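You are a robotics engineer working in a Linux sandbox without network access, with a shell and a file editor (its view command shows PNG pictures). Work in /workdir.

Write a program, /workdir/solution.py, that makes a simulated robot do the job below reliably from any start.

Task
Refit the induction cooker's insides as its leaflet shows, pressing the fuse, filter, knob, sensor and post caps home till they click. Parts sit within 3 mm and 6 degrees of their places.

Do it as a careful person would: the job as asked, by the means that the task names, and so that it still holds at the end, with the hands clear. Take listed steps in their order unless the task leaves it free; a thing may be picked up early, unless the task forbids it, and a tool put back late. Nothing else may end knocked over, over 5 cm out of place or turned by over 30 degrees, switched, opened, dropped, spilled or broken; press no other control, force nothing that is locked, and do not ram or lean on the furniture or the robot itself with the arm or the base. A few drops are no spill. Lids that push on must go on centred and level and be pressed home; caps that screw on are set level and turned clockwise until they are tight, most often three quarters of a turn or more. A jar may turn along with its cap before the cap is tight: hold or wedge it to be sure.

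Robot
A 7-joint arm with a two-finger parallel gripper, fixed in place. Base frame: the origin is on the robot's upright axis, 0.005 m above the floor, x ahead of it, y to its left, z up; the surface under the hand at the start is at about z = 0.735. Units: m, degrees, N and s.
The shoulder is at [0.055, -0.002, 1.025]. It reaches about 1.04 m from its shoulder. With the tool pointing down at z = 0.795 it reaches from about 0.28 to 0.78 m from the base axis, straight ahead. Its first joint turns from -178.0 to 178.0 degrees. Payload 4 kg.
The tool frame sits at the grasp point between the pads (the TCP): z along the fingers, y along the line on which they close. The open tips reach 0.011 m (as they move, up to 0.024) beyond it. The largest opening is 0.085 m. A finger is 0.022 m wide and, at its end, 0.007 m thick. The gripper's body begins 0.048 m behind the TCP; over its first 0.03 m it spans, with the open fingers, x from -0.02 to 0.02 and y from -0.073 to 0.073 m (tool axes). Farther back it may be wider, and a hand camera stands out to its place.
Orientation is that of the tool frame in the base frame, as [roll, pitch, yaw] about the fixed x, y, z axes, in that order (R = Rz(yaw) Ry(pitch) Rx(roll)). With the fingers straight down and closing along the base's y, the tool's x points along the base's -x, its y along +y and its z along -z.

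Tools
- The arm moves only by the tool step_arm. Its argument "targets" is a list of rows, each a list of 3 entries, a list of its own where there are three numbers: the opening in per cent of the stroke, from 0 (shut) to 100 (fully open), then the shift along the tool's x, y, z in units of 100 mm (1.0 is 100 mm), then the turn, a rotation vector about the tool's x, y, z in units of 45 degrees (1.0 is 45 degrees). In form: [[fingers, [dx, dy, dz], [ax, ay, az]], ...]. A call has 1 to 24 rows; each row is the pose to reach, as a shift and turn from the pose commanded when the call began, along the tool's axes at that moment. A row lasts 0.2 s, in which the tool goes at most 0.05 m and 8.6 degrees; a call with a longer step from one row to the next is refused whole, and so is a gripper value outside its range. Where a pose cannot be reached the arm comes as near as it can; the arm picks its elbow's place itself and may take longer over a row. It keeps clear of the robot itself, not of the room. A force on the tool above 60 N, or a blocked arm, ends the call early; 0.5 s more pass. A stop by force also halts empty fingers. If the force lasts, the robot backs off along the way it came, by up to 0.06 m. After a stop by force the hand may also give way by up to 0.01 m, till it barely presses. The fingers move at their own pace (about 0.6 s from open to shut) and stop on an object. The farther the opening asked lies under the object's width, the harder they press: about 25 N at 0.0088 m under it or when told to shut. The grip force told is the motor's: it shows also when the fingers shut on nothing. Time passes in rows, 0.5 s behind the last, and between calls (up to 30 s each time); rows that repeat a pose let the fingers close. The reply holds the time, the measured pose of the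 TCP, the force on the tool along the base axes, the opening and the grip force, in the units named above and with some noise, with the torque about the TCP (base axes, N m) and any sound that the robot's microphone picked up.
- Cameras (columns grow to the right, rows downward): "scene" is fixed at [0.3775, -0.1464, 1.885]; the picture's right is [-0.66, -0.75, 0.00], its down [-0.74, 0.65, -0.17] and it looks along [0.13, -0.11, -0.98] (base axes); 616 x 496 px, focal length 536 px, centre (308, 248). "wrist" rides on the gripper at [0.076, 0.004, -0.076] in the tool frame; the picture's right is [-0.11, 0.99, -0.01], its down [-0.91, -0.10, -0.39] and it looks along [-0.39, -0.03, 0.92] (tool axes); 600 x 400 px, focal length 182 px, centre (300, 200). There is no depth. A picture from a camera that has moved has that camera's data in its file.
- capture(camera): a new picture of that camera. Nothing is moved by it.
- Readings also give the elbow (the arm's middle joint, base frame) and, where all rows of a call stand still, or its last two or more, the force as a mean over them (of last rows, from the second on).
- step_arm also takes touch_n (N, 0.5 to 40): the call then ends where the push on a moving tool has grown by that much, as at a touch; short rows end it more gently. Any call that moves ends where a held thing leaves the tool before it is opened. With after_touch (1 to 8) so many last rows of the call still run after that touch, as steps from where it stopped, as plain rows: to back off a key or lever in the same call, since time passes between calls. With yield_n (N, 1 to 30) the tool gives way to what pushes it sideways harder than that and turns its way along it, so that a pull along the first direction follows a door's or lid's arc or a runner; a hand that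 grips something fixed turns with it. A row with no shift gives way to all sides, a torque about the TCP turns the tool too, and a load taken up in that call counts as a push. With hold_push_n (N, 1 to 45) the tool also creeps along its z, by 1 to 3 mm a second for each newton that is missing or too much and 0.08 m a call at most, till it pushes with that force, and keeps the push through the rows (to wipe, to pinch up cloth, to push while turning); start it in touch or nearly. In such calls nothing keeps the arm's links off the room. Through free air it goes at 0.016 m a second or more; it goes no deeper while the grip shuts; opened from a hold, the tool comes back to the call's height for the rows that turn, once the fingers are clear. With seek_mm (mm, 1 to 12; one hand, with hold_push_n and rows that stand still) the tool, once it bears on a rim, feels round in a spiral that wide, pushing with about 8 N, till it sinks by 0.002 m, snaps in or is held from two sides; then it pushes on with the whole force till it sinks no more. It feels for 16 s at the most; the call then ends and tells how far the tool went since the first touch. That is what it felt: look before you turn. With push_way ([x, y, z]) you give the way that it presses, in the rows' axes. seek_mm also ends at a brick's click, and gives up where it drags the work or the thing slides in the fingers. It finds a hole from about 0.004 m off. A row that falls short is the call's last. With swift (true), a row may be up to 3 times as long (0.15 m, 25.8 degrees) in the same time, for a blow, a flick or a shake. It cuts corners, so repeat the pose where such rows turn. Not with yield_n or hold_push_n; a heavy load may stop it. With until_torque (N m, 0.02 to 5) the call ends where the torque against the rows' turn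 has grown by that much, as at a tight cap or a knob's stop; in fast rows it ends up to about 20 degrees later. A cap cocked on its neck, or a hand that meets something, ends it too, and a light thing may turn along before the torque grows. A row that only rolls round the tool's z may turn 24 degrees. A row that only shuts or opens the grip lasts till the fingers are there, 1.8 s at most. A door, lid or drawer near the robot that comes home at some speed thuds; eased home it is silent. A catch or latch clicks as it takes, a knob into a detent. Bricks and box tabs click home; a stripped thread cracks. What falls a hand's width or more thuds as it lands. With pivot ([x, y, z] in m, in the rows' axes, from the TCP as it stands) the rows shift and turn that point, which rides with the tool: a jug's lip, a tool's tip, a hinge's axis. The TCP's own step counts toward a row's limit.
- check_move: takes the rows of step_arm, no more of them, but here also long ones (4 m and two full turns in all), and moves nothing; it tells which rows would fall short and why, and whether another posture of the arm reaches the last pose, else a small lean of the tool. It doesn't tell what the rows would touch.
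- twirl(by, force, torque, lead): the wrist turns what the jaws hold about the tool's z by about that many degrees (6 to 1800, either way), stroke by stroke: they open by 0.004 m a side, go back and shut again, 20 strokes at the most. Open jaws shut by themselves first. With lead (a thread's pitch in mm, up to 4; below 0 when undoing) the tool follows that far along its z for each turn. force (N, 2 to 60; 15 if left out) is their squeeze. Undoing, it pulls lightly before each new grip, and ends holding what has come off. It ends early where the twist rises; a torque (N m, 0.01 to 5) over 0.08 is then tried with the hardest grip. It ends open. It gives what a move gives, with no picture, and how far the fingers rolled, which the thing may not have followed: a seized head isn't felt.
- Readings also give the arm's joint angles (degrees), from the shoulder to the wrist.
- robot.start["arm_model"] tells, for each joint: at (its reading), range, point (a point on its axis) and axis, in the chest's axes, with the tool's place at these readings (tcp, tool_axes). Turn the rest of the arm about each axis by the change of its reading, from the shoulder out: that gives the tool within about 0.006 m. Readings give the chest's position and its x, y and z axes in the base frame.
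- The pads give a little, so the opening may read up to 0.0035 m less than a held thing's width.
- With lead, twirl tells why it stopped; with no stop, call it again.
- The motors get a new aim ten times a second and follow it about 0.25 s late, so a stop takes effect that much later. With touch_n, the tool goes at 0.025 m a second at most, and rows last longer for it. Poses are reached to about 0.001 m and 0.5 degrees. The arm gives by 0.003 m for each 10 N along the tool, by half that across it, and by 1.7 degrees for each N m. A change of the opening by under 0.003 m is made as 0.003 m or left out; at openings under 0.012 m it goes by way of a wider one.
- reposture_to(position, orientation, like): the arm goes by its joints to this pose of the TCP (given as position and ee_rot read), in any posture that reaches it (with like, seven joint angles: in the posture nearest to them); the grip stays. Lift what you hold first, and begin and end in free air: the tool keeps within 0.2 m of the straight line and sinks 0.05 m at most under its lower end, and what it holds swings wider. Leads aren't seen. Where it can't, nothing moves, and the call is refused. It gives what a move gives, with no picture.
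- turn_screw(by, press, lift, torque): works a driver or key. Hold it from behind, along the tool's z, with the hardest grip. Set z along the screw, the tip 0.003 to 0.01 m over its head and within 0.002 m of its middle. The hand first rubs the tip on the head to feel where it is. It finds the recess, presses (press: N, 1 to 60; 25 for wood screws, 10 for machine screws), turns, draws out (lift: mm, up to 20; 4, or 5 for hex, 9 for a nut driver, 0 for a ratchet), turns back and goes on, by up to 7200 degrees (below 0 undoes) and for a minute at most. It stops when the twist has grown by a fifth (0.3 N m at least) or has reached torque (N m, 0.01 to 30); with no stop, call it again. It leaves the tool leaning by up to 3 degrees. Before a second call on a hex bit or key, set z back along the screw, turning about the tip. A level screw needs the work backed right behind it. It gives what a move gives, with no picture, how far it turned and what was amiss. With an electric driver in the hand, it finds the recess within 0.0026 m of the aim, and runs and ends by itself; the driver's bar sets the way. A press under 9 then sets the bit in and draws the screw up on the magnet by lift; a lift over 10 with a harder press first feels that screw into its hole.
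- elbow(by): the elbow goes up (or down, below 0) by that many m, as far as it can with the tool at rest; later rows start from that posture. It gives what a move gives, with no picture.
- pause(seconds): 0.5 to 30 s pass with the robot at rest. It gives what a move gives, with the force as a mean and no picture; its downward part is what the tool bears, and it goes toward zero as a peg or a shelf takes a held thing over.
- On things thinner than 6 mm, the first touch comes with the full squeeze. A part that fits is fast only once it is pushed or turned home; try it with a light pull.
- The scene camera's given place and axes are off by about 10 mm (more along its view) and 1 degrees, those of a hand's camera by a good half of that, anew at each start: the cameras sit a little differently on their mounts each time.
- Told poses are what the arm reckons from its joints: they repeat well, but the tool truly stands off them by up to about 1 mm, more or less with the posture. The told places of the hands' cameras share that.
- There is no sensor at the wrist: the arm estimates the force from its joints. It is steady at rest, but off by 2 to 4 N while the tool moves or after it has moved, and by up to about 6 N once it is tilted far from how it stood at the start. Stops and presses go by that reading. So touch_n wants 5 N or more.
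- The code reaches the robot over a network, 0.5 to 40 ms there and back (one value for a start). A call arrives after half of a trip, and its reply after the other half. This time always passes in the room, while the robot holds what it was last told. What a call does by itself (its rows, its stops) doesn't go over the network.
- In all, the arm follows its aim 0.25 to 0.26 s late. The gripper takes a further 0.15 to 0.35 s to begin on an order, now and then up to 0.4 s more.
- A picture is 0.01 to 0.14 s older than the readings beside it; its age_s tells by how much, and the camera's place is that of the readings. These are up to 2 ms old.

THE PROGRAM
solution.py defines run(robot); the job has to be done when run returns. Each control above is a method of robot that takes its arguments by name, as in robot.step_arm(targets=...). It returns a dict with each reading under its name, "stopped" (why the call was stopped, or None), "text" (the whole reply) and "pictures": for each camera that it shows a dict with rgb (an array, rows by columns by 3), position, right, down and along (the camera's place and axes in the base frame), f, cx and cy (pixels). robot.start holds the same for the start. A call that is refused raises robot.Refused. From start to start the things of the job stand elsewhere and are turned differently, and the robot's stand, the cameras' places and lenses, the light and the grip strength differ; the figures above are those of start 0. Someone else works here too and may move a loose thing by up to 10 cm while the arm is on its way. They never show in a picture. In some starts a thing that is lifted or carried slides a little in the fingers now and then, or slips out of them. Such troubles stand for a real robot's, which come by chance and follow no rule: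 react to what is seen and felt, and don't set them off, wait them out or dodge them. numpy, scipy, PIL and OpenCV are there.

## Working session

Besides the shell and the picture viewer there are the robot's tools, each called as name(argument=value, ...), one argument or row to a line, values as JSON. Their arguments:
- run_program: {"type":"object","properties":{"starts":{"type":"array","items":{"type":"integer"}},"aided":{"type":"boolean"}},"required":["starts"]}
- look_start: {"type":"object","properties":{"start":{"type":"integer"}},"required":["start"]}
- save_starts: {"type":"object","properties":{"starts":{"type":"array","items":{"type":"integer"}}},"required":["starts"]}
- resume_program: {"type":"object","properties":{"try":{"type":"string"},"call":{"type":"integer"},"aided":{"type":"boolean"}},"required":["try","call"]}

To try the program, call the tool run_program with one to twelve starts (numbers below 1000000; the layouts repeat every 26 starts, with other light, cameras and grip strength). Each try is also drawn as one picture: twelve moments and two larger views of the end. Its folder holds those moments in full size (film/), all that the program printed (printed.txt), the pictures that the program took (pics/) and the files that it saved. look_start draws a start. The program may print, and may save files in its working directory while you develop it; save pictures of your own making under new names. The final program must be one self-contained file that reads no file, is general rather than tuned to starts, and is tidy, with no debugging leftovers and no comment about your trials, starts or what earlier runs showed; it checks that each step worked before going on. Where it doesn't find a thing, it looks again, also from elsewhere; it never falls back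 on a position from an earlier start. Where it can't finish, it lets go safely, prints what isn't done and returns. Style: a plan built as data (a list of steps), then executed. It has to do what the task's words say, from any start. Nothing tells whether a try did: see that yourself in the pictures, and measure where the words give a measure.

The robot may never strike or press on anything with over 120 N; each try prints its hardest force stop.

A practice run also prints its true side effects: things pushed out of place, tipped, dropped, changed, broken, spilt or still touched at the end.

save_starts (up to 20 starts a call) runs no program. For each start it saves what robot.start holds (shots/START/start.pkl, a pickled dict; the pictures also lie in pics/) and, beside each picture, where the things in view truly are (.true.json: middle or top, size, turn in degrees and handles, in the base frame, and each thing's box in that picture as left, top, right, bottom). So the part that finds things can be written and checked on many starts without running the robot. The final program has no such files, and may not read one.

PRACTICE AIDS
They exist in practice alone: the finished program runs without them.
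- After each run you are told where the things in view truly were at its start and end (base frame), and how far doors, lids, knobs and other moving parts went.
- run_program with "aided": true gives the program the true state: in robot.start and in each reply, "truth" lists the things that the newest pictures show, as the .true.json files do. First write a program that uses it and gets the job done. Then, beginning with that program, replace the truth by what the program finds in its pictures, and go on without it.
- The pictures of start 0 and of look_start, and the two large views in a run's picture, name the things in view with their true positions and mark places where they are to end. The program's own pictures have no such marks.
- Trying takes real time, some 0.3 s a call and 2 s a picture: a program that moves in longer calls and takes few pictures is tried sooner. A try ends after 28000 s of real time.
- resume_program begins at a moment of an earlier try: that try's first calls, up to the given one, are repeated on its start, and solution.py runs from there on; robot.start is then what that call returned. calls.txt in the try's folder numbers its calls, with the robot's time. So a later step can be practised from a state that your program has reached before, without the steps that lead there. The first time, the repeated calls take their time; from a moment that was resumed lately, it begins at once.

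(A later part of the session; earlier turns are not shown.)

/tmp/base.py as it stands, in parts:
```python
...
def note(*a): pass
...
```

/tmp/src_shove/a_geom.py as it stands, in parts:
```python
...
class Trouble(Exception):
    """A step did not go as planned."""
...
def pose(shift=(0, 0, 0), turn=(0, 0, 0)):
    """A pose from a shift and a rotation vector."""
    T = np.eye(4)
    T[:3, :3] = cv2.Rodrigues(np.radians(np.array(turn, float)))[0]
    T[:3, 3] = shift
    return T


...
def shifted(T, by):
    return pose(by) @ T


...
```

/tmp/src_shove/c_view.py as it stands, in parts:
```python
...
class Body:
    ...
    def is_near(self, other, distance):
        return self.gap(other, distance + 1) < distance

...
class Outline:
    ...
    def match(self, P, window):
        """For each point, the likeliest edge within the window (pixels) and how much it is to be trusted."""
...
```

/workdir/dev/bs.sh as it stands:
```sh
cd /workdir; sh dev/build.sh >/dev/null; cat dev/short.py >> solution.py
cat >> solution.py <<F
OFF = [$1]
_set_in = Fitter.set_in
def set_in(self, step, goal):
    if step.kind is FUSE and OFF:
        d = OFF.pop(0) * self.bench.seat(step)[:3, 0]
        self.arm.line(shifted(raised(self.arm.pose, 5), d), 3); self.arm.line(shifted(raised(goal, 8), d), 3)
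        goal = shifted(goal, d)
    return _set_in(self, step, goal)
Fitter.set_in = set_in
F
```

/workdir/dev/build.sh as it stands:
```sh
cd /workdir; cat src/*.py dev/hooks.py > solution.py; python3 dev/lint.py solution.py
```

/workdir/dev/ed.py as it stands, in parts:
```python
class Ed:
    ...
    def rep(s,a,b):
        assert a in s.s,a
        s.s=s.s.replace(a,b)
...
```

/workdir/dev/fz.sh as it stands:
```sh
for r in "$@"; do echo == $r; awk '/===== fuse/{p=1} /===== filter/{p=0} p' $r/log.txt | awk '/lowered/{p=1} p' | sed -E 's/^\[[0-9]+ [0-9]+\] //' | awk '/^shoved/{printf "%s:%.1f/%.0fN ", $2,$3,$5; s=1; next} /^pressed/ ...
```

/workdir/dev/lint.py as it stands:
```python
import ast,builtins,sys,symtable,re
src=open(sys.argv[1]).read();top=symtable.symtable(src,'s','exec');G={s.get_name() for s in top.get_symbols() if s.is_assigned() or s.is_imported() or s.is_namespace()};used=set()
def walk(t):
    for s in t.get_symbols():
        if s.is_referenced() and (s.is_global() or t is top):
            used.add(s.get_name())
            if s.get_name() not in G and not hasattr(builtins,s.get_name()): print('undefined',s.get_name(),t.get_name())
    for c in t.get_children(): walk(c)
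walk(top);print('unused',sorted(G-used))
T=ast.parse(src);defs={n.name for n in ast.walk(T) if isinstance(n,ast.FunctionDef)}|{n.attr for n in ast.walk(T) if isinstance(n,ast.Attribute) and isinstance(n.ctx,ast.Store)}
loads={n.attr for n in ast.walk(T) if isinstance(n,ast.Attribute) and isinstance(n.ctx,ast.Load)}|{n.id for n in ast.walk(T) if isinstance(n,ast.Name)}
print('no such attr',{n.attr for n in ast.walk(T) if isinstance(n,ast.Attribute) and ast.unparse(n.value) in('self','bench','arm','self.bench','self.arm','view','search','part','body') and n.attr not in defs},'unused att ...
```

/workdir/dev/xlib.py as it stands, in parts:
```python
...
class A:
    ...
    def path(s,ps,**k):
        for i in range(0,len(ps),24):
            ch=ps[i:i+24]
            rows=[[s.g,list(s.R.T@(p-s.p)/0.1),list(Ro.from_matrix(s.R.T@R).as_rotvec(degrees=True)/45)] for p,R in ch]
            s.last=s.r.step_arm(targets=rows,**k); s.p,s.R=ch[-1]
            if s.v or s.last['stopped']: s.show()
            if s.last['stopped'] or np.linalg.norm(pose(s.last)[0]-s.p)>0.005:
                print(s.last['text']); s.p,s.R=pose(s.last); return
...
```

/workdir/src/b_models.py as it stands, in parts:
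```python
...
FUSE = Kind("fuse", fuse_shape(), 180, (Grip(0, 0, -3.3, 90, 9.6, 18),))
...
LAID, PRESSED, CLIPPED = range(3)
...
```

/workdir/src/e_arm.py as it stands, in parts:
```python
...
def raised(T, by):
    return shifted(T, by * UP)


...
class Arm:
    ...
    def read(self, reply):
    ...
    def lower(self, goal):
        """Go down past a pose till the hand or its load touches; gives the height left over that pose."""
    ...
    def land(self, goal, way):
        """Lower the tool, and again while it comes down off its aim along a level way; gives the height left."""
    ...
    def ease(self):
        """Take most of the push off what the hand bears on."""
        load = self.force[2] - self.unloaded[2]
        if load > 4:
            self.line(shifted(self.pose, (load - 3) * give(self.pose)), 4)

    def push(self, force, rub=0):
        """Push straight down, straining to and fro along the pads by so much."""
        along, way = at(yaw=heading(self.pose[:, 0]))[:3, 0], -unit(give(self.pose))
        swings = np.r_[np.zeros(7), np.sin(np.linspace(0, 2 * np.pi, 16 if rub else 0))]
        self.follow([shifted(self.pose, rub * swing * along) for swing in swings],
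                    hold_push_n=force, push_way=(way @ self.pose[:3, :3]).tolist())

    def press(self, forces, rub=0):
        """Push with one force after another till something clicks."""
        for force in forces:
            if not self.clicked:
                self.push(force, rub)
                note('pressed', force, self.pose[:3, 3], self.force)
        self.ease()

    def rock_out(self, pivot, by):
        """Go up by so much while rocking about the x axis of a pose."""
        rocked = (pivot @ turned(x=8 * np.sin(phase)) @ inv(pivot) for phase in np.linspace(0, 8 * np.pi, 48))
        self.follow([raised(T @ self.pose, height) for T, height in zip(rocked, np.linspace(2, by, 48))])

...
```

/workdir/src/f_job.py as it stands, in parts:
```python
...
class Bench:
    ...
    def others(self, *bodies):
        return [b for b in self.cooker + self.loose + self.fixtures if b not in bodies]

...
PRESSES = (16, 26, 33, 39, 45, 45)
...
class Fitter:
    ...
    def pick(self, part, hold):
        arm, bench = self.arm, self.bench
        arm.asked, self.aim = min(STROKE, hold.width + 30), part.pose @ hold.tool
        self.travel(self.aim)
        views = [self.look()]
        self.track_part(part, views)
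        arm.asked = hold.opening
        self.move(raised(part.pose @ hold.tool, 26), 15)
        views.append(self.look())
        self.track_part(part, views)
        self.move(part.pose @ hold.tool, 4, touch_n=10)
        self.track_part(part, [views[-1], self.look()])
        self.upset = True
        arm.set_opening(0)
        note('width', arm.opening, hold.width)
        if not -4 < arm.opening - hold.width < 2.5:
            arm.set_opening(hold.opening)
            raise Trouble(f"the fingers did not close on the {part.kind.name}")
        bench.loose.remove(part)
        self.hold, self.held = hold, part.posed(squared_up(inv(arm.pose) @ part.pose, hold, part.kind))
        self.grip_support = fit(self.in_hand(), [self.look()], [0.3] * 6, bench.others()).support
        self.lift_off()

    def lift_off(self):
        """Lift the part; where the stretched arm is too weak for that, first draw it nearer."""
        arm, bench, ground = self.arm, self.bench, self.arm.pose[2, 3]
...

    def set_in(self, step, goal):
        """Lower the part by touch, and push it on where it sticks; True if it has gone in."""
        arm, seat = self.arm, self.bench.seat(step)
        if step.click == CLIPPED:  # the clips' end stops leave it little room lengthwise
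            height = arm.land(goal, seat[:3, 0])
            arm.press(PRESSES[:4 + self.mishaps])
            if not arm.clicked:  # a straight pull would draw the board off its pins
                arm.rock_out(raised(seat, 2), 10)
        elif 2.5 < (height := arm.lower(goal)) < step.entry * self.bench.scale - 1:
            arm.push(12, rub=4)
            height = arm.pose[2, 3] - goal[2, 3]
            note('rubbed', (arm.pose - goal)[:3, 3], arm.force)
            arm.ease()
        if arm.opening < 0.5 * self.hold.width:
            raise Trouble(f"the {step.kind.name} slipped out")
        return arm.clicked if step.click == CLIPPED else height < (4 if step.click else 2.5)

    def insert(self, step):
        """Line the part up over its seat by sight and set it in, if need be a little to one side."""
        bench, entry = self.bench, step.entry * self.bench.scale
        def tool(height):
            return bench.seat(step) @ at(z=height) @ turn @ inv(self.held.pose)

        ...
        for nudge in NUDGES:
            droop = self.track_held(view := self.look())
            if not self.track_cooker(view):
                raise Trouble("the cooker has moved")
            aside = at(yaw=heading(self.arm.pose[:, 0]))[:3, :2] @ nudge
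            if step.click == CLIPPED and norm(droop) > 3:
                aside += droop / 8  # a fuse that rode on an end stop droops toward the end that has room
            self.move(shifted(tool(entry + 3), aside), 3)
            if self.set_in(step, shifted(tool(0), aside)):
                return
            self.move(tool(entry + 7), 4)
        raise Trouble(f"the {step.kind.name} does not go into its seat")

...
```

run_program(
  starts=[61,56,35],
  aided=true,
)

```text
start 61: the program ran to its end; ended at 286 s after 163 calls; force stops 0; side effects: none; picture: runs/059_start61/film.png
truly, at the start (base frame, m): cooker chassis middle [0.409, -0.356, 0.765], turned 36.0 degrees; power board middle [0.666, -0.252, 0.748], turned -126.0 degrees; heat sink middle [0.723, -0.057, 0.746], turned -53.0 degrees; cooling fan middle [0.627, 0.009, 0.743], turned -23.0 degrees; display board middle [0.459, -0.08, 0.743], turned -138.0 degrees; induction coil middle [0.244, -0.689, 0.743], turned 109.0 degrees; blue sleeve middle [0.029, -0.678, 0.748], turned 0.0 degrees; blue sleeve middle [0.541, -0.14, 0.748], turned -49.0 degrees; blue sleeve middle [0.131, -0.521, 0.748], turned 155.0 degrees; ceramic fuse middle [0.658, -0.079, 0.747], turned 49.0 degrees; mains filter middle [-0.035, -0.594, 0.746], turned -58.0 degrees; red dial knob middle [0.06, -0.527, 0.741], turned -163.0 degrees; heat sensor middle [0.112, -0.607, 0.743], turned 100.0 degrees; green post cap middle [0.562, -0.249, 0.741], turned 103.0 degrees; green post cap middle [0.062, -0.489, 0.741], turned -10.0 degrees; green post cap middle [0.104, -0.442, 0.741], turned 177.0 degrees
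truly, at the end (base frame, m): cooker chassis middle [0.408, -0.355, 0.765], turned 36.0 degrees; power board middle [0.353, -0.28, 0.762], turned 36.0 degrees; heat sink middle [0.3, -0.297, 0.764], turned 36.0 degrees; cooling fan middle [0.627, 0.009, 0.743], turned -23.0 degrees; display board middle [0.459, -0.08, 0.743], turned -138.0 degrees; induction coil middle [0.244, -0.689, 0.743], turned 109.0 degrees; blue sleeve middle [0.029, -0.678, 0.748], turned 0.0 degrees; blue sleeve middle [0.541, -0.14, 0.748], turned -49.0 degrees; blue sleeve middle [0.131, -0.521, 0.748], turned 155.0 degrees; ceramic fuse middle [0.412, -0.257, 0.76], turned 36.0 degrees; mains filter middle [-0.035, -0.594, 0.746], turned -58.0 degrees; red dial knob middle [0.06, -0.527, 0.741], turned -163.0 degrees; heat sensor middle [0.112, -0.607, 0.743], turned 100.0 degrees; green post cap middle [0.562, -0.249, 0.741], turned 103.0 degrees; green post cap middle [0.062, -0.489, 0.741], turned -10.0 degrees; green post cap middle [0.104, -0.442, 0.741], turned 177.0 degrees
All parts are fitted.

start 56: the program ran to its end; ended at 486 s after 228 calls; force stops 0; side effects: none; picture: runs/059_start56/film.png
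truly, at the start (base frame, m): cooker chassis middle [0.512, -0.401, 0.764], turned -123.0 degrees; power board middle [0.791, -0.264, 0.747], turned -142.0 degrees; heat sink middle [0.682, 0.049, 0.746], turned -114.0 degrees; cooling fan middle [0.624, -0.223, 0.742], turned 177.0 degrees; display board middle [0.55, -0.07, 0.742], turned -143.0 degrees; induction coil middle [0.309, -0.669, 0.742], turned -112.0 degrees; blue sleeve middle [0.3, -0.516, 0.747], turned 164.0 degrees; blue sleeve middle [0.294, -0.34, 0.747], turned -42.0 degrees; blue sleeve middle [0.359, -0.56, 0.747], turned -9.0 degrees; ceramic fuse middle [0.55, -0.19, 0.746], turned 45.0 degrees; mains filter middle [0.099, -0.563, 0.745], turned -123.0 degrees; red dial knob middle [0.206, -0.449, 0.74], turned -21.0 degrees; heat sensor middle [0.686, -0.08, 0.742], turned 34.0 degrees; green post cap middle [0.384, -0.233, 0.74], turned 140.0 degrees; green post cap middle [0.203, -0.533, 0.74], turned 60.0 degrees; green post cap middle [0.161, -0.557, 0.74], turned 164.0 degrees
truly, at the end (base frame, m): cooker chassis middle [0.513, -0.401, 0.764], turned -123.0 degrees; power board middle [0.592, -0.451, 0.762], turned -123.0 degrees; heat sink middle [0.635, -0.416, 0.763], turned 57.0 degrees; cooling fan middle [0.624, -0.223, 0.742], turned 177.0 degrees; display board middle [0.55, -0.07, 0.742], turned -143.0 degrees; induction coil middle [0.309, -0.669, 0.742], turned -112.0 degrees; blue sleeve middle [0.3, -0.516, 0.747], turned 164.0 degrees; blue sleeve middle [0.294, -0.34, 0.747], turned -42.0 degrees; blue sleeve middle [0.359, -0.56, 0.747], turned -9.0 degrees; ceramic fuse middle [0.545, -0.493, 0.759], turned -123.0 degrees; mains filter middle [0.099, -0.563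, 0.745], turned -123.0 degrees; red dial knob middle [0.206, -0.449, 0.74], turned -21.0 degrees; heat sensor middle [0.686, -0.08, 0.742], turned 34.0 degrees; green post cap middle [0.384, -0.233, 0.74], turned 140.0 degrees; green post cap middle [0.203, -0.533, 0.74], turned 60.0 degrees; green post cap middle [0.161, -0.557, 0.74], turned 164.0 degrees
All parts are fitted.

start 35: the program ran to its end; ended at 1089 s after 588 calls; force stops 0; side effects: none; picture: runs/059_start35/film.png
truly, at the start (base frame, m): cooker chassis middle [0.409, -0.356, 0.765], turned 36.0 degrees; power board middle [0.666, -0.252, 0.748], turned -126.0 degrees; heat sink middle [0.723, -0.057, 0.746], turned -53.0 degrees; cooling fan middle [0.627, 0.009, 0.743], turned -23.0 degrees; display board middle [0.459, -0.08, 0.743], turned -138.0 degrees; induction coil middle [0.244, -0.689, 0.743], turned 109.0 degrees; blue sleeve middle [0.029, -0.678, 0.748], turned 0.0 degrees; blue sleeve middle [0.541, -0.14, 0.748], turned -49.0 degrees; blue sleeve middle [0.131, -0.521, 0.748], turned 155.0 degrees; ceramic fuse middle [0.658, -0.079, 0.747], turned 49.0 degrees; mains filter middle [-0.035, -0.594, 0.746], turned -58.0 degrees; red dial knob middle [0.06, -0.527, 0.741], turned -163.0 degrees; heat sensor middle [0.112, -0.607, 0.743], turned 100.0 degrees; green post cap middle [0.562, -0.249, 0.741], turned 103.0 degrees; green post cap middle [0.062, -0.489, 0.741], turned -10.0 degrees; green post cap middle [0.104, -0.442, 0.741], turned 177.0 degrees
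truly, at the end (base frame, m): cooker chassis middle [0.412, -0.362, 0.765], turned 35.0 degrees; power board middle [0.358, -0.285, 0.762], turned 35.0 degrees; heat sink middle [0.306, -0.302, 0.764], turned 35.0 degrees; cooling fan middle [0.627, 0.009, 0.743], turned -23.0 degrees; display board middle [0.459, -0.08, 0.743], turned -138.0 degrees; induction coil middle [0.244, -0.689, 0.743], turned 109.0 degrees; blue sleeve middle [0.541, -0.14, 0.748], turned -49.0 degrees; blue sleeve middle [0.131, -0.521, 0.748], turned 155.0 degrees; ceramic fuse middle [0.418, -0.264, 0.76], turned 35.0 degrees; mains filter middle [-0.035, -0.594, 0.746], turned -58.0 degrees; red dial knob middle [0.06, -0.527, 0.741], turned -163.0 degrees; heat sensor middle [0.112, -0.607, 0.743], turned 100.0 degrees; green post cap middle [0.562, -0.249, 0.741], turned 103.0 degrees; green post cap middle [0.062, -0.489, 0.741], turned -10.0 degrees; green post cap middle [0.104, -0.442, 0.741], turned 177.0 degrees
Mishap: the fuse does not go into its seat.
Mishap: the fuse does not go into its seat.
All parts are fitted.
```

```bash
cd /workdir && sh dev/fz.sh runs/059_* | grep -v "touch_n\|^cooker" | head -90; sh dev/build.sh
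```

```text
== runs/059_start35
lowered [-0.22  0.22  4.67] -0.200
P16 z783.3] P26 z779. P33 z777.6] P39 z777.4] 
held 6.468 3.084 0.430 0.533 9.900 (array([-0.3 ,  1.05,  6.82]), 14)
lowered [0.12 0.28 2.92] -2.300
P16 z777.6] P26 z777.3] P33 z777.2] P39 z777.1] 
held -1.020 5.793 0.461 0.533 9.900 (array([-0.19,  0.53,  0.38]), 14)
lowered [0.36 0.82 3.38] -1.600
lowered [0.46 0.02 3.38] 2.300
lowered [ 0.06 -0.18  2.78] 2.300
P16 z777.4] P26 z777.2] P33 z777.1] P39 z777. 
held -0.968 3.790 0.365 0.533 9.900 (array([-0.  ,  0.91,  1.47]), 13)
lowered [0.14 0.42 5.2 ] -0.700
lowered [-0.46 -0.28  5.1 ] -0.100
lowered [0.54 0.32 4.2 ] -1.000
lowered [-0.26 -0.18  3.2 ] -0.300
P16 z777.9] P26 z777.4] P33 z777.2] P39 z777.1] 
held 0.238 1.260 0.416 0.533 9.900 (array([0.28, 1.59, 2.66]), 12)
lowered [0.27 0.31 2.32] 0.300
P16 z777.5] P26 z777.2] P33 z777.1] P39 z777. 
held -0.614 1.594 0.497 0.533 9.900 (array([-0.06,  1.97,  2.62]), 12)
lowered [-0.38  0.86  2.42] 0.000
P16 z777.5] P26 z777.2] P33 z777.1] P39 z777.1] 
held 0.649 0.567 0.459 0.533 9.900 (array([-0.04,  1.16,  3.25]), 11)
lowered [-0.22  0.15  3.63] 0.600
P16 z778.7] P26 z777.8] P33 z777.5] P39 z777.3] 
held 2.791 0.279 0.420 0.533 9.900 (array([-0.5 ,  1.26,  2.93]), 10)
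lowered [0.39 0.93 5.26] 0.500
lowered [0.69 0.53 4.76] 0.200
lowered [0.39 0.33 4.86] 0.600
lowered [0.19 0.03 5.46] 0.700
P16 z777.5] P26 z777.3] P33 z777.2] P39 z777.1] 
TROUBLE the fuse does not go into its seat
aside [-69.24 537.09 751.35 -35.76 -20.98 -29.13] [-0.  0.  1.]
lowered [-0.    0.3   7.35] 0.500
lowered [0.2  0.1  7.35] 0.300
lowered [-0.5  -0.3   7.65] 0.400
seated [0.41 0.86 4.27] 6.268 0.330 0.585 0.535
seated [ 0.14 -0.07  1.29] 1.138 0.280 0.369 0.367
straighten [-83.9, 42.2, -87.0, 88.6, 42.2, 89.0, 30.5]
inspect [1.53 0.8  0.73] [-2.92 -2.91  0.01] [ 0. -0.  1.] (array([-0.08, -0.09,  0.68]), 0)
examine [1.48 0.76 0.73] [-0.   -0.58  0.82] (array([ 0.02, -0.06, -0.33]), 0)
hold inf 18 False
hold 95.467 24 ((np.float64(10.178385954495495), np.float64(16.178385954495496), np.float64(55.0)), array([-70.34, 543.53, 759.6 , -34.31,   9.33,  -6.42]))
track [ 246.98 -513.14  738.33] 0.687
track [ 246.92 -513.06  738.33] 0.676
track [ 246.94 -512.93  738.33] 0.559
width 10.300 10.178
aside [-69.19 534.36 758.72  -5.81   0.03   0.25] [-0. -0.  1.]
lowered [-0.16 -0.61  1.08] 0.000
inspect [1.55 0.81 0.74] [ 1.79 -0.2   0.01] [ 0. -0.  1.] (array([0.21, 0.2 , 0.68]), 35)
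examine [1.34 0.78 0.66] [-0.   -0.32  0.95] (array([ 0.3 ,  0.25, -0.45]), 35)
hold 100.735 18 ((np.float64(10.178385954495495), np.float64(20.178385954495496), 30), array([-69.01, 529.59, 761.38,  -6.12,  -2.24, -30.17]))
track [ 251.72 -500.08  736.39] 0.730
track [ 251.62 -500.45  737.98] 0.702
track [ 251.47 -500.21  737.38] 0.710
width 10.300 10.178
held 0.730 3.684 0.535 0.492 10.300 (array([-0.64,  0.43,  1.17]), 4)
held 0.280 5.057 0.476 0.492 10.300 (array([-0.65,  0.51,  0.72]), 4)
lowered [ 0.06 -0.14  3.93] -0.700
P16 z784.6] P26 z779.2] P33 z777.9] P39 z777.6] P45 z777.5] 
held 1.052 3.478 0.353 0.492 10.300 (array([-1.53,  1.94,  8.68]), 5)
lowered [-0.33  0.26 -4.03] 1.500
P16 z778.6] P26 z778.2] P33 z777.8] P39 z777.6] P45 z777.4] 
held 5.650 1.076 0.345 0.492 10.300 (array([-1.57,  1.61, 10.21]), 5)
lowered [-0.25  0.4   0.91] -0.100
P16 z778.4] P26 z778.2] P33 z778. P39 z777.9] P45 z777.7] 
held 0.402 0.787 0.318 0.492 10.300 (array([-1.24,  1.64,  5.41]), 6)
lowered [-0.18  0.41  0.08] 0.400
P16 z777.5] P26 z777.3] P33 z777.2] P39 z777.1] P45 z777. 
held 0.443 0.466 0.364 0.492 10.300 (array([-1.78,  2.53,  5.15]), 7)
lowered [0.15 0.07 1.11] 0.800
P16 z778.4] P26 z778. P33 z777.9] P39 z777.4] P45 z777.3] 
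held -0.094 2.238 0.313 0.492 10.300 (array([-1.56,  1.6 ,  4.82]), 7)
lowered [-0.47  0.6   0.06] 0.200
P16 z777.7] P26 z777.4] P33 z777.3] P39 z777.2] P45 z777.1] 
held -0.063 2.261 0.353 0.492 10.300 (array([-2.12,  1.81,  5.48]), 7)
lowered [ 0.37 -0.79  1.34] 1.200
P16 z778.3] P26 z777.9] P33 z777.5] P39 z777.4] P45 z777.3] 
held 0.345 0.901 0.385 0.492 10.300 (array([-1.97,  1.54,  5.34]), 6)
lowered [0.23 0.12 0.15] 0.700
P16 z777.8] P26 z777.6] P33 z777.5] P39 z777.3] P45 z777.3] 
TROUBLE the fuse does not go into its seat
aside [-69.29 538.77 756.38 -35.71 -19.15 -26.64] [0. 0. 1.]
lowered [ 0.33 -0.56  2.72] -1.000
lowered [ 0.43 -0.56  2.62] -0.100
lowered [-0.17  0.24  2.92] 0.200
seated [0.36 1.07 5.07] 6.558 0.323 0.634 0.561
seated [ 0.03  0.1  -3.32] 4.724 0.303 0.383 0.324
inspect [1.52 0.8  0.72] [-6.05  1.17  0.01] [-0.  0.  1.] (array([ 0.05, -0.17,  0.68]), 60)
unused ['NAMES']
no such attr set() unused attr {'__getattr__'}
```

```bash
cd /workdir && sh dev/fz.sh runs/059_* | grep -v "touch_n\|^cooker" | tail -n +91 | cut -c1-140; ls -d runs/*_start35; sh dev/fz.sh $(ls -d runs/0[0-4]*_start35) | grep -v "touch_n\|^cooker" | head -20;  sh dev/fz.sh runs/03[6-9]_* runs/04[0-2]_* | grep -B1 -A1 "snap" | grep -o "hold_push_n': [0-9]*" | sort | uniq -c
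```

```text
examine [1.41 0.81 0.7 ] [0.01 0.39 0.92] (array([ 0.06, -0.31, -0.21]), 60)
hold 103.976 18 ((np.float64(10.178385954495495), np.float64(20.178385954495496), 48), array([-69.31, 531.26, 759.16, -34.67, -28.67, -37.97
track [ 243.97 -509.11  735.94] 0.712
track [ 244.1  -509.14  736.84] 0.701
track [ 244.15 -509.31  735.93] 0.769
width 10.300 10.178
held 0.362 1.518 0.541 0.637 10.300 (array([0.05, 0.52, 1.52]), 49)
held -0.769 1.242 0.485 0.637 10.300 (array([0.62, 0.56, 2.09]), 48)
lowered [0.44 0.18 3.16] 0.200
P16 z783. 
   >> step_arm {'hold_push_n': 26} None {'heard': 'snap'}
P26 z776.7] 
seated [-0.26  0.57 -0.07] 2.562 0.855 0.824 0.787
== runs/059_start56
lowered [-0.53 -0.14  5.06] 0.600
lowered [-0.13  0.16  5.16] 0.500
P16 z786.1] P26 z785.3] P33 z783.2] P39 z783.1] 
held 0.432 5.246 0.583 0.519 10.000 (array([ 0.78, -0.32,  0.52]), 12)
lowered [0.02 0.02 4.38] -2.100
P16 z782.9] P26 z782.8] P33 z782.7] 
   >> step_arm {'hold_push_n': 39} stopped in row 7: the arm was blocked; the commanded pose is now the measured one {'heard': 'snap'}
P39 z781. 
seated [ 0.1  -0.1  -0.03] 0.762 0.862 0.819 0.818
== runs/059_start61
lowered [0.3  0.4  5.33] 0.500
lowered [-0.7  -0.2   5.13] 2.400
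lowered [0.6  0.1  5.33] 3.000
lowered [ 0.1  -0.2   5.03] 0.300
P16 z787.1] P26 z784.5] P33 z784.6] P39 z784.6] 
held 1.516 7.155 0.422 0.524 9.900 (array([ 0.64, -0.23, -0.14]), 12)
lowered [ 0.41 -0.06  2.95] 0.500
P16 z784.5] P26 z784.4] P33 z784.3] 
   >> step_arm {'hold_push_n': 39} None {'heard': 'snap'}
P39 z782.3] 
seated [-0.8   0.2  -0.02] 2.536 0.751 0.711 0.698
runs/029_start35
runs/059_start35
== runs/029_start35
lowered [-0.14 -0.33  4.83] 0.100
rubbed [ 0.76 -0.43  3.73] [-0.7  1.7 13.8]
seated [-0.05  0.04  1.42] 3.802 0.705 0.639 0.623
pressing 14.150
lowered [0.49 0.52 4.22] 0.700
   >> step_arm {'hold_push_n': 16} None {'heard': 'snap'}
P16 z0.52] 
seated [-0.49  0.17  0.23] 0.960 0.809 0.732 0.705
     23 hold_push_n': 16
      3 hold_push_n': 26
      1 hold_push_n': 45awk: fatal: cannot open file `runs/039_start104/log.txt' for reading: No such file or directory
awk: fatal: cannot open file `runs/039_start10408/log.txt' for reading: No such file or directory
awk: fatal: cannot open file `runs/039_start11709/log.txt' for reading: No such file or directory
awk: fatal: cannot open file `runs/039_start1301/log.txt' for reading: No such file or directory
awk: fatal: cannot open file `runs/039_start2602/log.txt' for reading: No such file or directory
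awk: fatal: cannot open file `runs/039_start3903/log.txt' for reading: No such file or directory
awk: fatal: cannot open file `runs/039_start5204/log.txt' for reading: No such file or directory
awk: fatal: cannot open file `runs/039_start6505/log.txt' for reading: No such file or directory
awk: fatal: cannot open file `runs/039_start76/log.txt' for reading: No such file or directory
awk: fatal: cannot open file `runs/039_start77/log.txt' for reading: No such file or directory
awk: fatal: cannot open file `runs/039_start7806/log.txt' for reading: No such file or directory
awk: fatal: cannot open file `runs/039_start9107/log.txt' for reading: No such file or directory
awk: fatal: cannot open file `runs/042_start13002/log.txt' for reading: No such file or directory
awk: fatal: cannot open file `runs/042_start13270/log.txt' for reading: No such file or directory
awk: fatal: cannot open file `runs/042_start13531/log.txt' for reading: No such file or directory
awk: fatal: cannot open file `runs/042_start13792/log.txt' for reading: No such file or directory
awk: fatal: cannot open file `runs/042_start14053/log.txt' for reading: No such file or directory
awk: fatal: cannot open file `runs/042_start14314/log.txt' for reading: No such file or directory
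awk: fatal: cannot open file `runs/042_start14575/log.txt' for reading: No such file or directory
awk: fatal: cannot open file `runs/042_start14836/log.txt' for reading: No such file or directory
awk: fatal: cannot open file `runs/042_start15097/log.txt' for reading: No such file or directory
awk: fatal: cannot open file `runs/042_start15358/log.txt' for reading: No such file or directory
awk: fatal: cannot open file `runs/042_start15619/log.txt' for reading: No such file or directory
awk: fatal: cannot open file `runs/042_start15880/log.txt' for reading: No such file or directory
```

```bash
cd /workdir && cat > dev/fu11.py <<'E'
import sys,re,os,numpy as np
for d in sys.argv[1:]:
    if not os.path.exists(d+'/joints.txt'): continue
    blk=[b for b in open(d+'/log.txt').read().split('=====') if b.startswith(' fuse')]
    if not blk: continue
    J={int(l.split()[0]):np.array(eval(l[l.rindex('['):]))*1000 for l in open(d+'/joints.txt')}
    out=[];g=None
    for l in blk[0].split('\n'):
        if m:=re.match(r'\[(\d+) \d+\] lowered \[(.*?)\]',l):
            h=float(m[2].split()[2]); g=J[int(m[1])][2]-h; out.append('L%.1f'%h)
        elif (m:=re.match(r'\[(\d+) \d+\] pressed (\d+)',l)) and g: out.append('P%s:%.1f'%(m[2],J[int(m[1])][2]-g))
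        elif 'snap' in l: out.append('*')
        elif 'pressing' in l: out.append('TOP')
    print(d[5:],' '.join(out)[:150])
E
python3 dev/fu11.py runs/03[0-8]_* runs/04[01]_*
```

```text
034_start40 L4.5 P16:3.7 * P26:0.4
034_start41 L3.0 * P16:-0.7
034_start42 L1.3 * P16:-2.4
034_start49 L4.6 * P16:1.0
035_start40 L2.8 * P16:0.2
035_start42 L4.0 * P16:0.1
035_start50 L5.2 * P16:0.7
035_start51 L4.3 * P16:0.5
036_start40 L4.0 * P16:0.9
036_start42 L3.9 * P16:0.6
036_start51 L4.7 P16:4.5 P26:4.3 L4.4 * P16:0.7
037_start52 L2.5 P16:1.5 P26:-0.8 L-0.2 P16:-0.3 P26:-0.5 L2.2 P16:0.1 P26:-0.2 L2.0 P16:-0.2 P26:-0.3 L2.6 P16:-0.4 P26:-0.4 L2.1 P16:-0.3 P26:-0.4 L8.6 P16:7.4 
037_start53 L4.9 * P16:0.8
037_start54 L5.2 P16:5.0 P26:4.5 L4.4 P16:4.3 P26:4.3 L4.7 P16:4.4 P26:4.3 L4.3 P16:4.2 P26:4.1 L4.2 P16:4.3 P26:4.2 L4.5 P16:4.4 P26:4.4 L4.5 P16:4.1 P26:4.0 *
037_start55 L4.6 * P16:0.6
037_start56 L5.7 P16:5.5 P26:4.9 L5.5 P16:5.1 P26:5.0 L5.7 * P16:1.1
037_start57 L5.0 * P16:1.0
037_start58 * L2.9
037_start59 L-1.4 * P16:-4.8
037_start60 * L0.9
037_start61 L4.5 * P16:0.5
037_start62 L2.3 * P16:0.0
037_start63 L4.8 * P16:0.8
038_start64 L5.3 P16:4.0 * P26:0.6
038_start65 L5.5 * P16:1.2
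038_start66 * L0.7
038_start67 L4.9 * P16:1.1
038_start68 L2.6 * P16:-1.5
038_start69 L4.3 * P16:0.6
038_start70 L5.7 * P16:1.0
038_start71 L3.7 * P16:0.3
038_start72 L5.2 * P16:1.1
038_start73 L5.1 * P16:1.2
038_start74 * L0.5
038_start75 L3.9 * P16:0.9
040_start2602 L6.7 P16:6.4 P26:5.3 L5.7 P16:5.5 P26:5.4 L6.7 P16:6.1 P26:6.0 L6.2 P16:5.9 P26:5.8 L6.5 P16:6.3 P26:6.0 L6.5 P16:6.2 P26:6.2 TOP L2.6 P16:2.3 P26:2.3
041_start104 L3.8 * P16:0.8
041_start2602 L2.9 * P16:-0.2
041_start52 L4.3 P16:3.6 * P26:-0.6
041_start54 L3.4 * P16:0.4
```

```bash
cd /workdir && python3 - <<'E'
import sys; sys.path.insert(0,'dev')
from ed import Ed
with Ed('src/e_arm.py') as e:
    e.rep('''    def press(self, forces, rub=0):
        """Push with one force after another till something clicks."""
        for force in forces:
            if not self.clicked:
                self.push(force, rub)
                note('pressed', force, self.pose[:3, 3], self.force)
        self.ease()
''','''    def press(self, forces, rub=0, floor=0):
        """Push with one force after another till something clicks or the tool sinks to a floor; True if it does."""
        for force in forces:
            if not self.clicked and self.pose[2, 3] > floor:
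                self.push(force, rub)
                note('pressed', force, self.pose[:3, 3], self.force)
        sunk = self.pose[2, 3] <= floor
        self.ease()
        return self.clicked or sunk
''')
with Ed('src/f_job.py') as e:
    e.rep('''    def set_in(self, step, goal):
        """Lower the part by touch, and push it on where it sticks; True if it has gone in."""
        arm, seat = self.arm, self.bench.seat(step)
        if step.click == CLIPPED:  # the clips' end stops leave it little room lengthwise
            height = arm.land(goal, seat[:3, 0])
            arm.press(PRESSES[:4 + self.mishaps])
            if not arm.clicked:  # a straight pull would draw the board off its pins
                arm.rock_out(raised(seat, 2), 10)
        elif 2.5 < (height := arm.lower(goal)) < step.entry * self.bench.scale - 1:
            arm.push(12, rub=4)
            height = arm.pose[2, 3] - goal[2, 3]
            note('rubbed', (arm.pose - goal)[:3, 3], arm.force)
            arm.ease()
        if arm.opening < 0.5 * self.hold.width:
            raise Trouble(f"the {step.kind.name} slipped out")
        return arm.clicked if step.click == CLIPPED else height < (4 if step.click else 2.5)
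''','''    def set_in(self, step, goal):
        """Lower the part by touch, and push it on where it sticks; True if it has gone in."""
        arm = self.arm
        if 2.5 < (height := arm.lower(goal)) < step.entry * self.bench.scale - 1:
            arm.push(12, rub=4)
            height = arm.pose[2, 3] - goal[2, 3]
            note('rubbed', (arm.pose - goal)[:3, 3], arm.force)
            arm.ease()
        return height < (4 if step.click else 2.5)

    def clip_in(self, step, goal):
        """Press the part into its clips; True if it clicks, or slides in the fingers and needs a press from above."""
        arm, seat = self.arm, self.bench.seat(step)
        arm.land(goal, seat[:3, 0])  # the end stops leave it little room lengthwise
        if arm.press(PRESSES[:4 + self.mishaps], floor=goal[2, 3] - 2.5):
            return True
        arm.rock_out(raised(seat, 2), 10)  # a straight pull would draw the board off its pins
        return False
''')
    e.rep('''            if self.set_in(step, shifted(tool(0), aside)):
                return
''','''            is_in = (self.clip_in if step.click == CLIPPED else self.set_in)(step, shifted(tool(0), aside))
            if self.arm.opening < 0.5 * self.hold.width:
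                raise Trouble(f"the {step.kind.name} slipped out")
            if is_in:
                return
''')
    e.rep('''bench.others()).support
        self.lift_off()
''','''bench.others()).support
        if part.kind is FUSE and any(part.is_near(b, 2) for b in bench.cooker):
            arm.rock_out(part.pose, 10)
        self.lift_off()
''')
E
sed -i 's/set_in/clip_in/g' dev/bs.sh; sh dev/bs.sh 1.7
```

```text
(no output)
```

run_program(
  starts=[35,59],
  aided=true,
)

```text
start 35: the program ran to its end; ended at 287 s after 163 calls; force stops 0; side effects: none; picture: runs/060_start35/film.png
truly, at the start (base frame, m): cooker chassis middle [0.409, -0.356, 0.765], turned 36.0 degrees; power board middle [0.666, -0.252, 0.748], turned -126.0 degrees; heat sink middle [0.723, -0.057, 0.746], turned -53.0 degrees; cooling fan middle [0.627, 0.009, 0.743], turned -23.0 degrees; display board middle [0.459, -0.08, 0.743], turned -138.0 degrees; induction coil middle [0.244, -0.689, 0.743], turned 109.0 degrees; blue sleeve middle [0.029, -0.678, 0.748], turned 0.0 degrees; blue sleeve middle [0.541, -0.14, 0.748], turned -49.0 degrees; blue sleeve middle [0.131, -0.521, 0.748], turned 155.0 degrees; ceramic fuse middle [0.658, -0.079, 0.747], turned 49.0 degrees; mains filter middle [-0.035, -0.594, 0.746], turned -58.0 degrees; red dial knob middle [0.06, -0.527, 0.741], turned -163.0 degrees; heat sensor middle [0.112, -0.607, 0.743], turned 100.0 degrees; green post cap middle [0.562, -0.249, 0.741], turned 103.0 degrees; green post cap middle [0.062, -0.489, 0.741], turned -10.0 degrees; green post cap middle [0.104, -0.442, 0.741], turned 177.0 degrees
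truly, at the end (base frame, m): cooker chassis middle [0.409, -0.355, 0.765], turned 36.0 degrees; power board middle [0.354, -0.279, 0.762], turned 36.0 degrees; heat sink middle [0.302, -0.297, 0.764], turned 36.0 degrees; cooling fan middle [0.627, 0.009, 0.743], turned -23.0 degrees; display board middle [0.459, -0.08, 0.743], turned -138.0 degrees; induction coil middle [0.244, -0.689, 0.743], turned 109.0 degrees; blue sleeve middle [0.029, -0.678, 0.748], turned 0.0 degrees; blue sleeve middle [0.541, -0.14, 0.748], turned -49.0 degrees; blue sleeve middle [0.131, -0.521, 0.748], turned 155.0 degrees; ceramic fuse middle [0.414, -0.257, 0.76], turned 36.0 degrees; mains filter middle [-0.035, -0.594, 0.746], turned -58.0 degrees; red dial knob middle [0.06, -0.527, 0.741], turned -163.0 degrees; heat sensor middle [0.112, -0.607, 0.743], turned 100.0 degrees; green post cap middle [0.562, -0.249, 0.741], turned 103.0 degrees; green post cap middle [0.062, -0.489, 0.741], turned -10.0 degrees; green post cap middle [0.104, -0.442, 0.741], turned 177.0 degrees
All parts are fitted.

start 59: the program ran to its end; ended at 254 s after 149 calls; force stops 0; side effects: none; picture: runs/060_start59/film.png
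truly, at the start (base frame, m): cooker chassis middle [0.351, -0.427, 0.774], turned -144.0 degrees; power board middle [0.672, -0.292, 0.758], turned -128.0 degrees; heat sink middle [0.54, -0.159, 0.757], turned -118.0 degrees; cooling fan middle [0.564, -0.01, 0.753], turned 172.0 degrees; display board middle [0.424, -0.142, 0.754], turned -121.0 degrees; induction coil middle [0.282, -0.807, 0.753], turned -131.0 degrees; blue sleeve middle [0.194, -0.549, 0.758], turned -45.0 degrees; blue sleeve middle [0.541, -0.559, 0.758], turned 13.0 degrees; blue sleeve middle [0.147, -0.51, 0.758], turned -124.0 degrees; ceramic fuse middle [0.457, -0.251, 0.757], turned 66.0 degrees; mains filter middle [0.643, -0.15, 0.756], turned 9.0 degrees; red dial knob middle [0.341, -0.2, 0.752], turned -154.0 degrees; heat sensor middle [0.396, -0.649, 0.753], turned -103.0 degrees; green post cap middle [0.147, -0.587, 0.752], turned -135.0 degrees; green post cap middle [0.093, -0.645, 0.752], turned -75.0 degrees; green post cap middle [0.243, -0.556, 0.752], turned 134.0 degrees
truly, at the end (base frame, m): cooker chassis middle [0.351, -0.427, 0.774], turned -144.0 degrees; power board middle [0.402, -0.498, 0.772], turned -144.0 degrees; heat sink middle [0.451, -0.482, 0.773], turned -144.0 degrees; cooling fan middle [0.564, -0.01, 0.753], turned 172.0 degrees; display board middle [0.424, -0.142, 0.754], turned -121.0 degrees; induction coil middle [0.282, -0.807, 0.753], turned -131.0 degrees; blue sleeve middle [0.194, -0.549, 0.758], turned -45.0 degrees; blue sleeve middle [0.541, -0.559, 0.758], turned 13.0 degrees; blue sleeve middle [0.147, -0.51, 0.758], turned -124.0 degrees; ceramic fuse middle [0.346, -0.519, 0.77], turned 36.0 degrees; mains filter middle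 [0.643, -0.15, 0.756], turned 9.0 degrees; red dial knob middle [0.341, -0.2, 0.752], turned -154.0 degrees; heat sensor middle [0.396, -0.649, 0.753], turned -103.0 degrees; green post cap middle [0.147, -0.587, 0.752], turned -135.0 degrees; green post cap middle [0.093, -0.645, 0.752], turned -75.0 degrees; green post cap middle [0.243, -0.556, 0.752], turned 134.0 degrees
All parts are fitted.
```

```bash
cd /workdir && sh dev/fz.sh runs/060_* | grep -v "touch_n\|^cooker" | cut -c1-150 | head -90
```

```text
== runs/060_start35
lowered [-0.29 -0.16  4.55] 0.200
P16 z782.7] P26 z778.5] 
seated [-0.32  0.86 -1.31] 2.327 0.753 0.736 0.710
pressing 14.118
lowered [-0.27  0.79  3.58] 0.600
P16 z791.7] P26 z791.6] P33 z791.5] P39 z791.3] P45 z791. P45 z791. 
lowered [ 0.63 -0.31  3.38] 0.700
P16 z791.4] P26 z791.2] P33 z791. 
   >> step_arm {'hold_push_n': 39} None {'heard': 'snap'}
P39 z787.8] 
seated [ 0.52  0.5  -0.12] 1.837 0.830 0.714 0.693
== runs/060_start59
lowered [0.4  0.23 4.93] -0.100
lowered [-0.2  -0.27  5.03] 0.800
P16 z796.4] P26 z794.8] P33 z794.8] P39 z794.7] 
held -0.495 4.960 0.506 0.610 9.200 (array([ 0.19,  0.47, -0.54]), 12)
lowered [-0.23  0.81  1.95] 0.100
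P16 z794.5] 
   >> step_arm {'hold_push_n': 26} None {'heard': 'snap'}
P26 z792.7] 
seated [-0.32  0.66 -0.05] 1.500 0.864 0.717 0.687
```

```bash
cd /workdir && sh dev/build.sh; rm -rf /tmp/src_061; cp -r src /tmp/src_061; df -h /workdir | tail -1
```

```text
unused ['NAMES']
no such attr set() unused attr {'__getattr__'}
/dev/vda        252G   11G   71G  14% /
```

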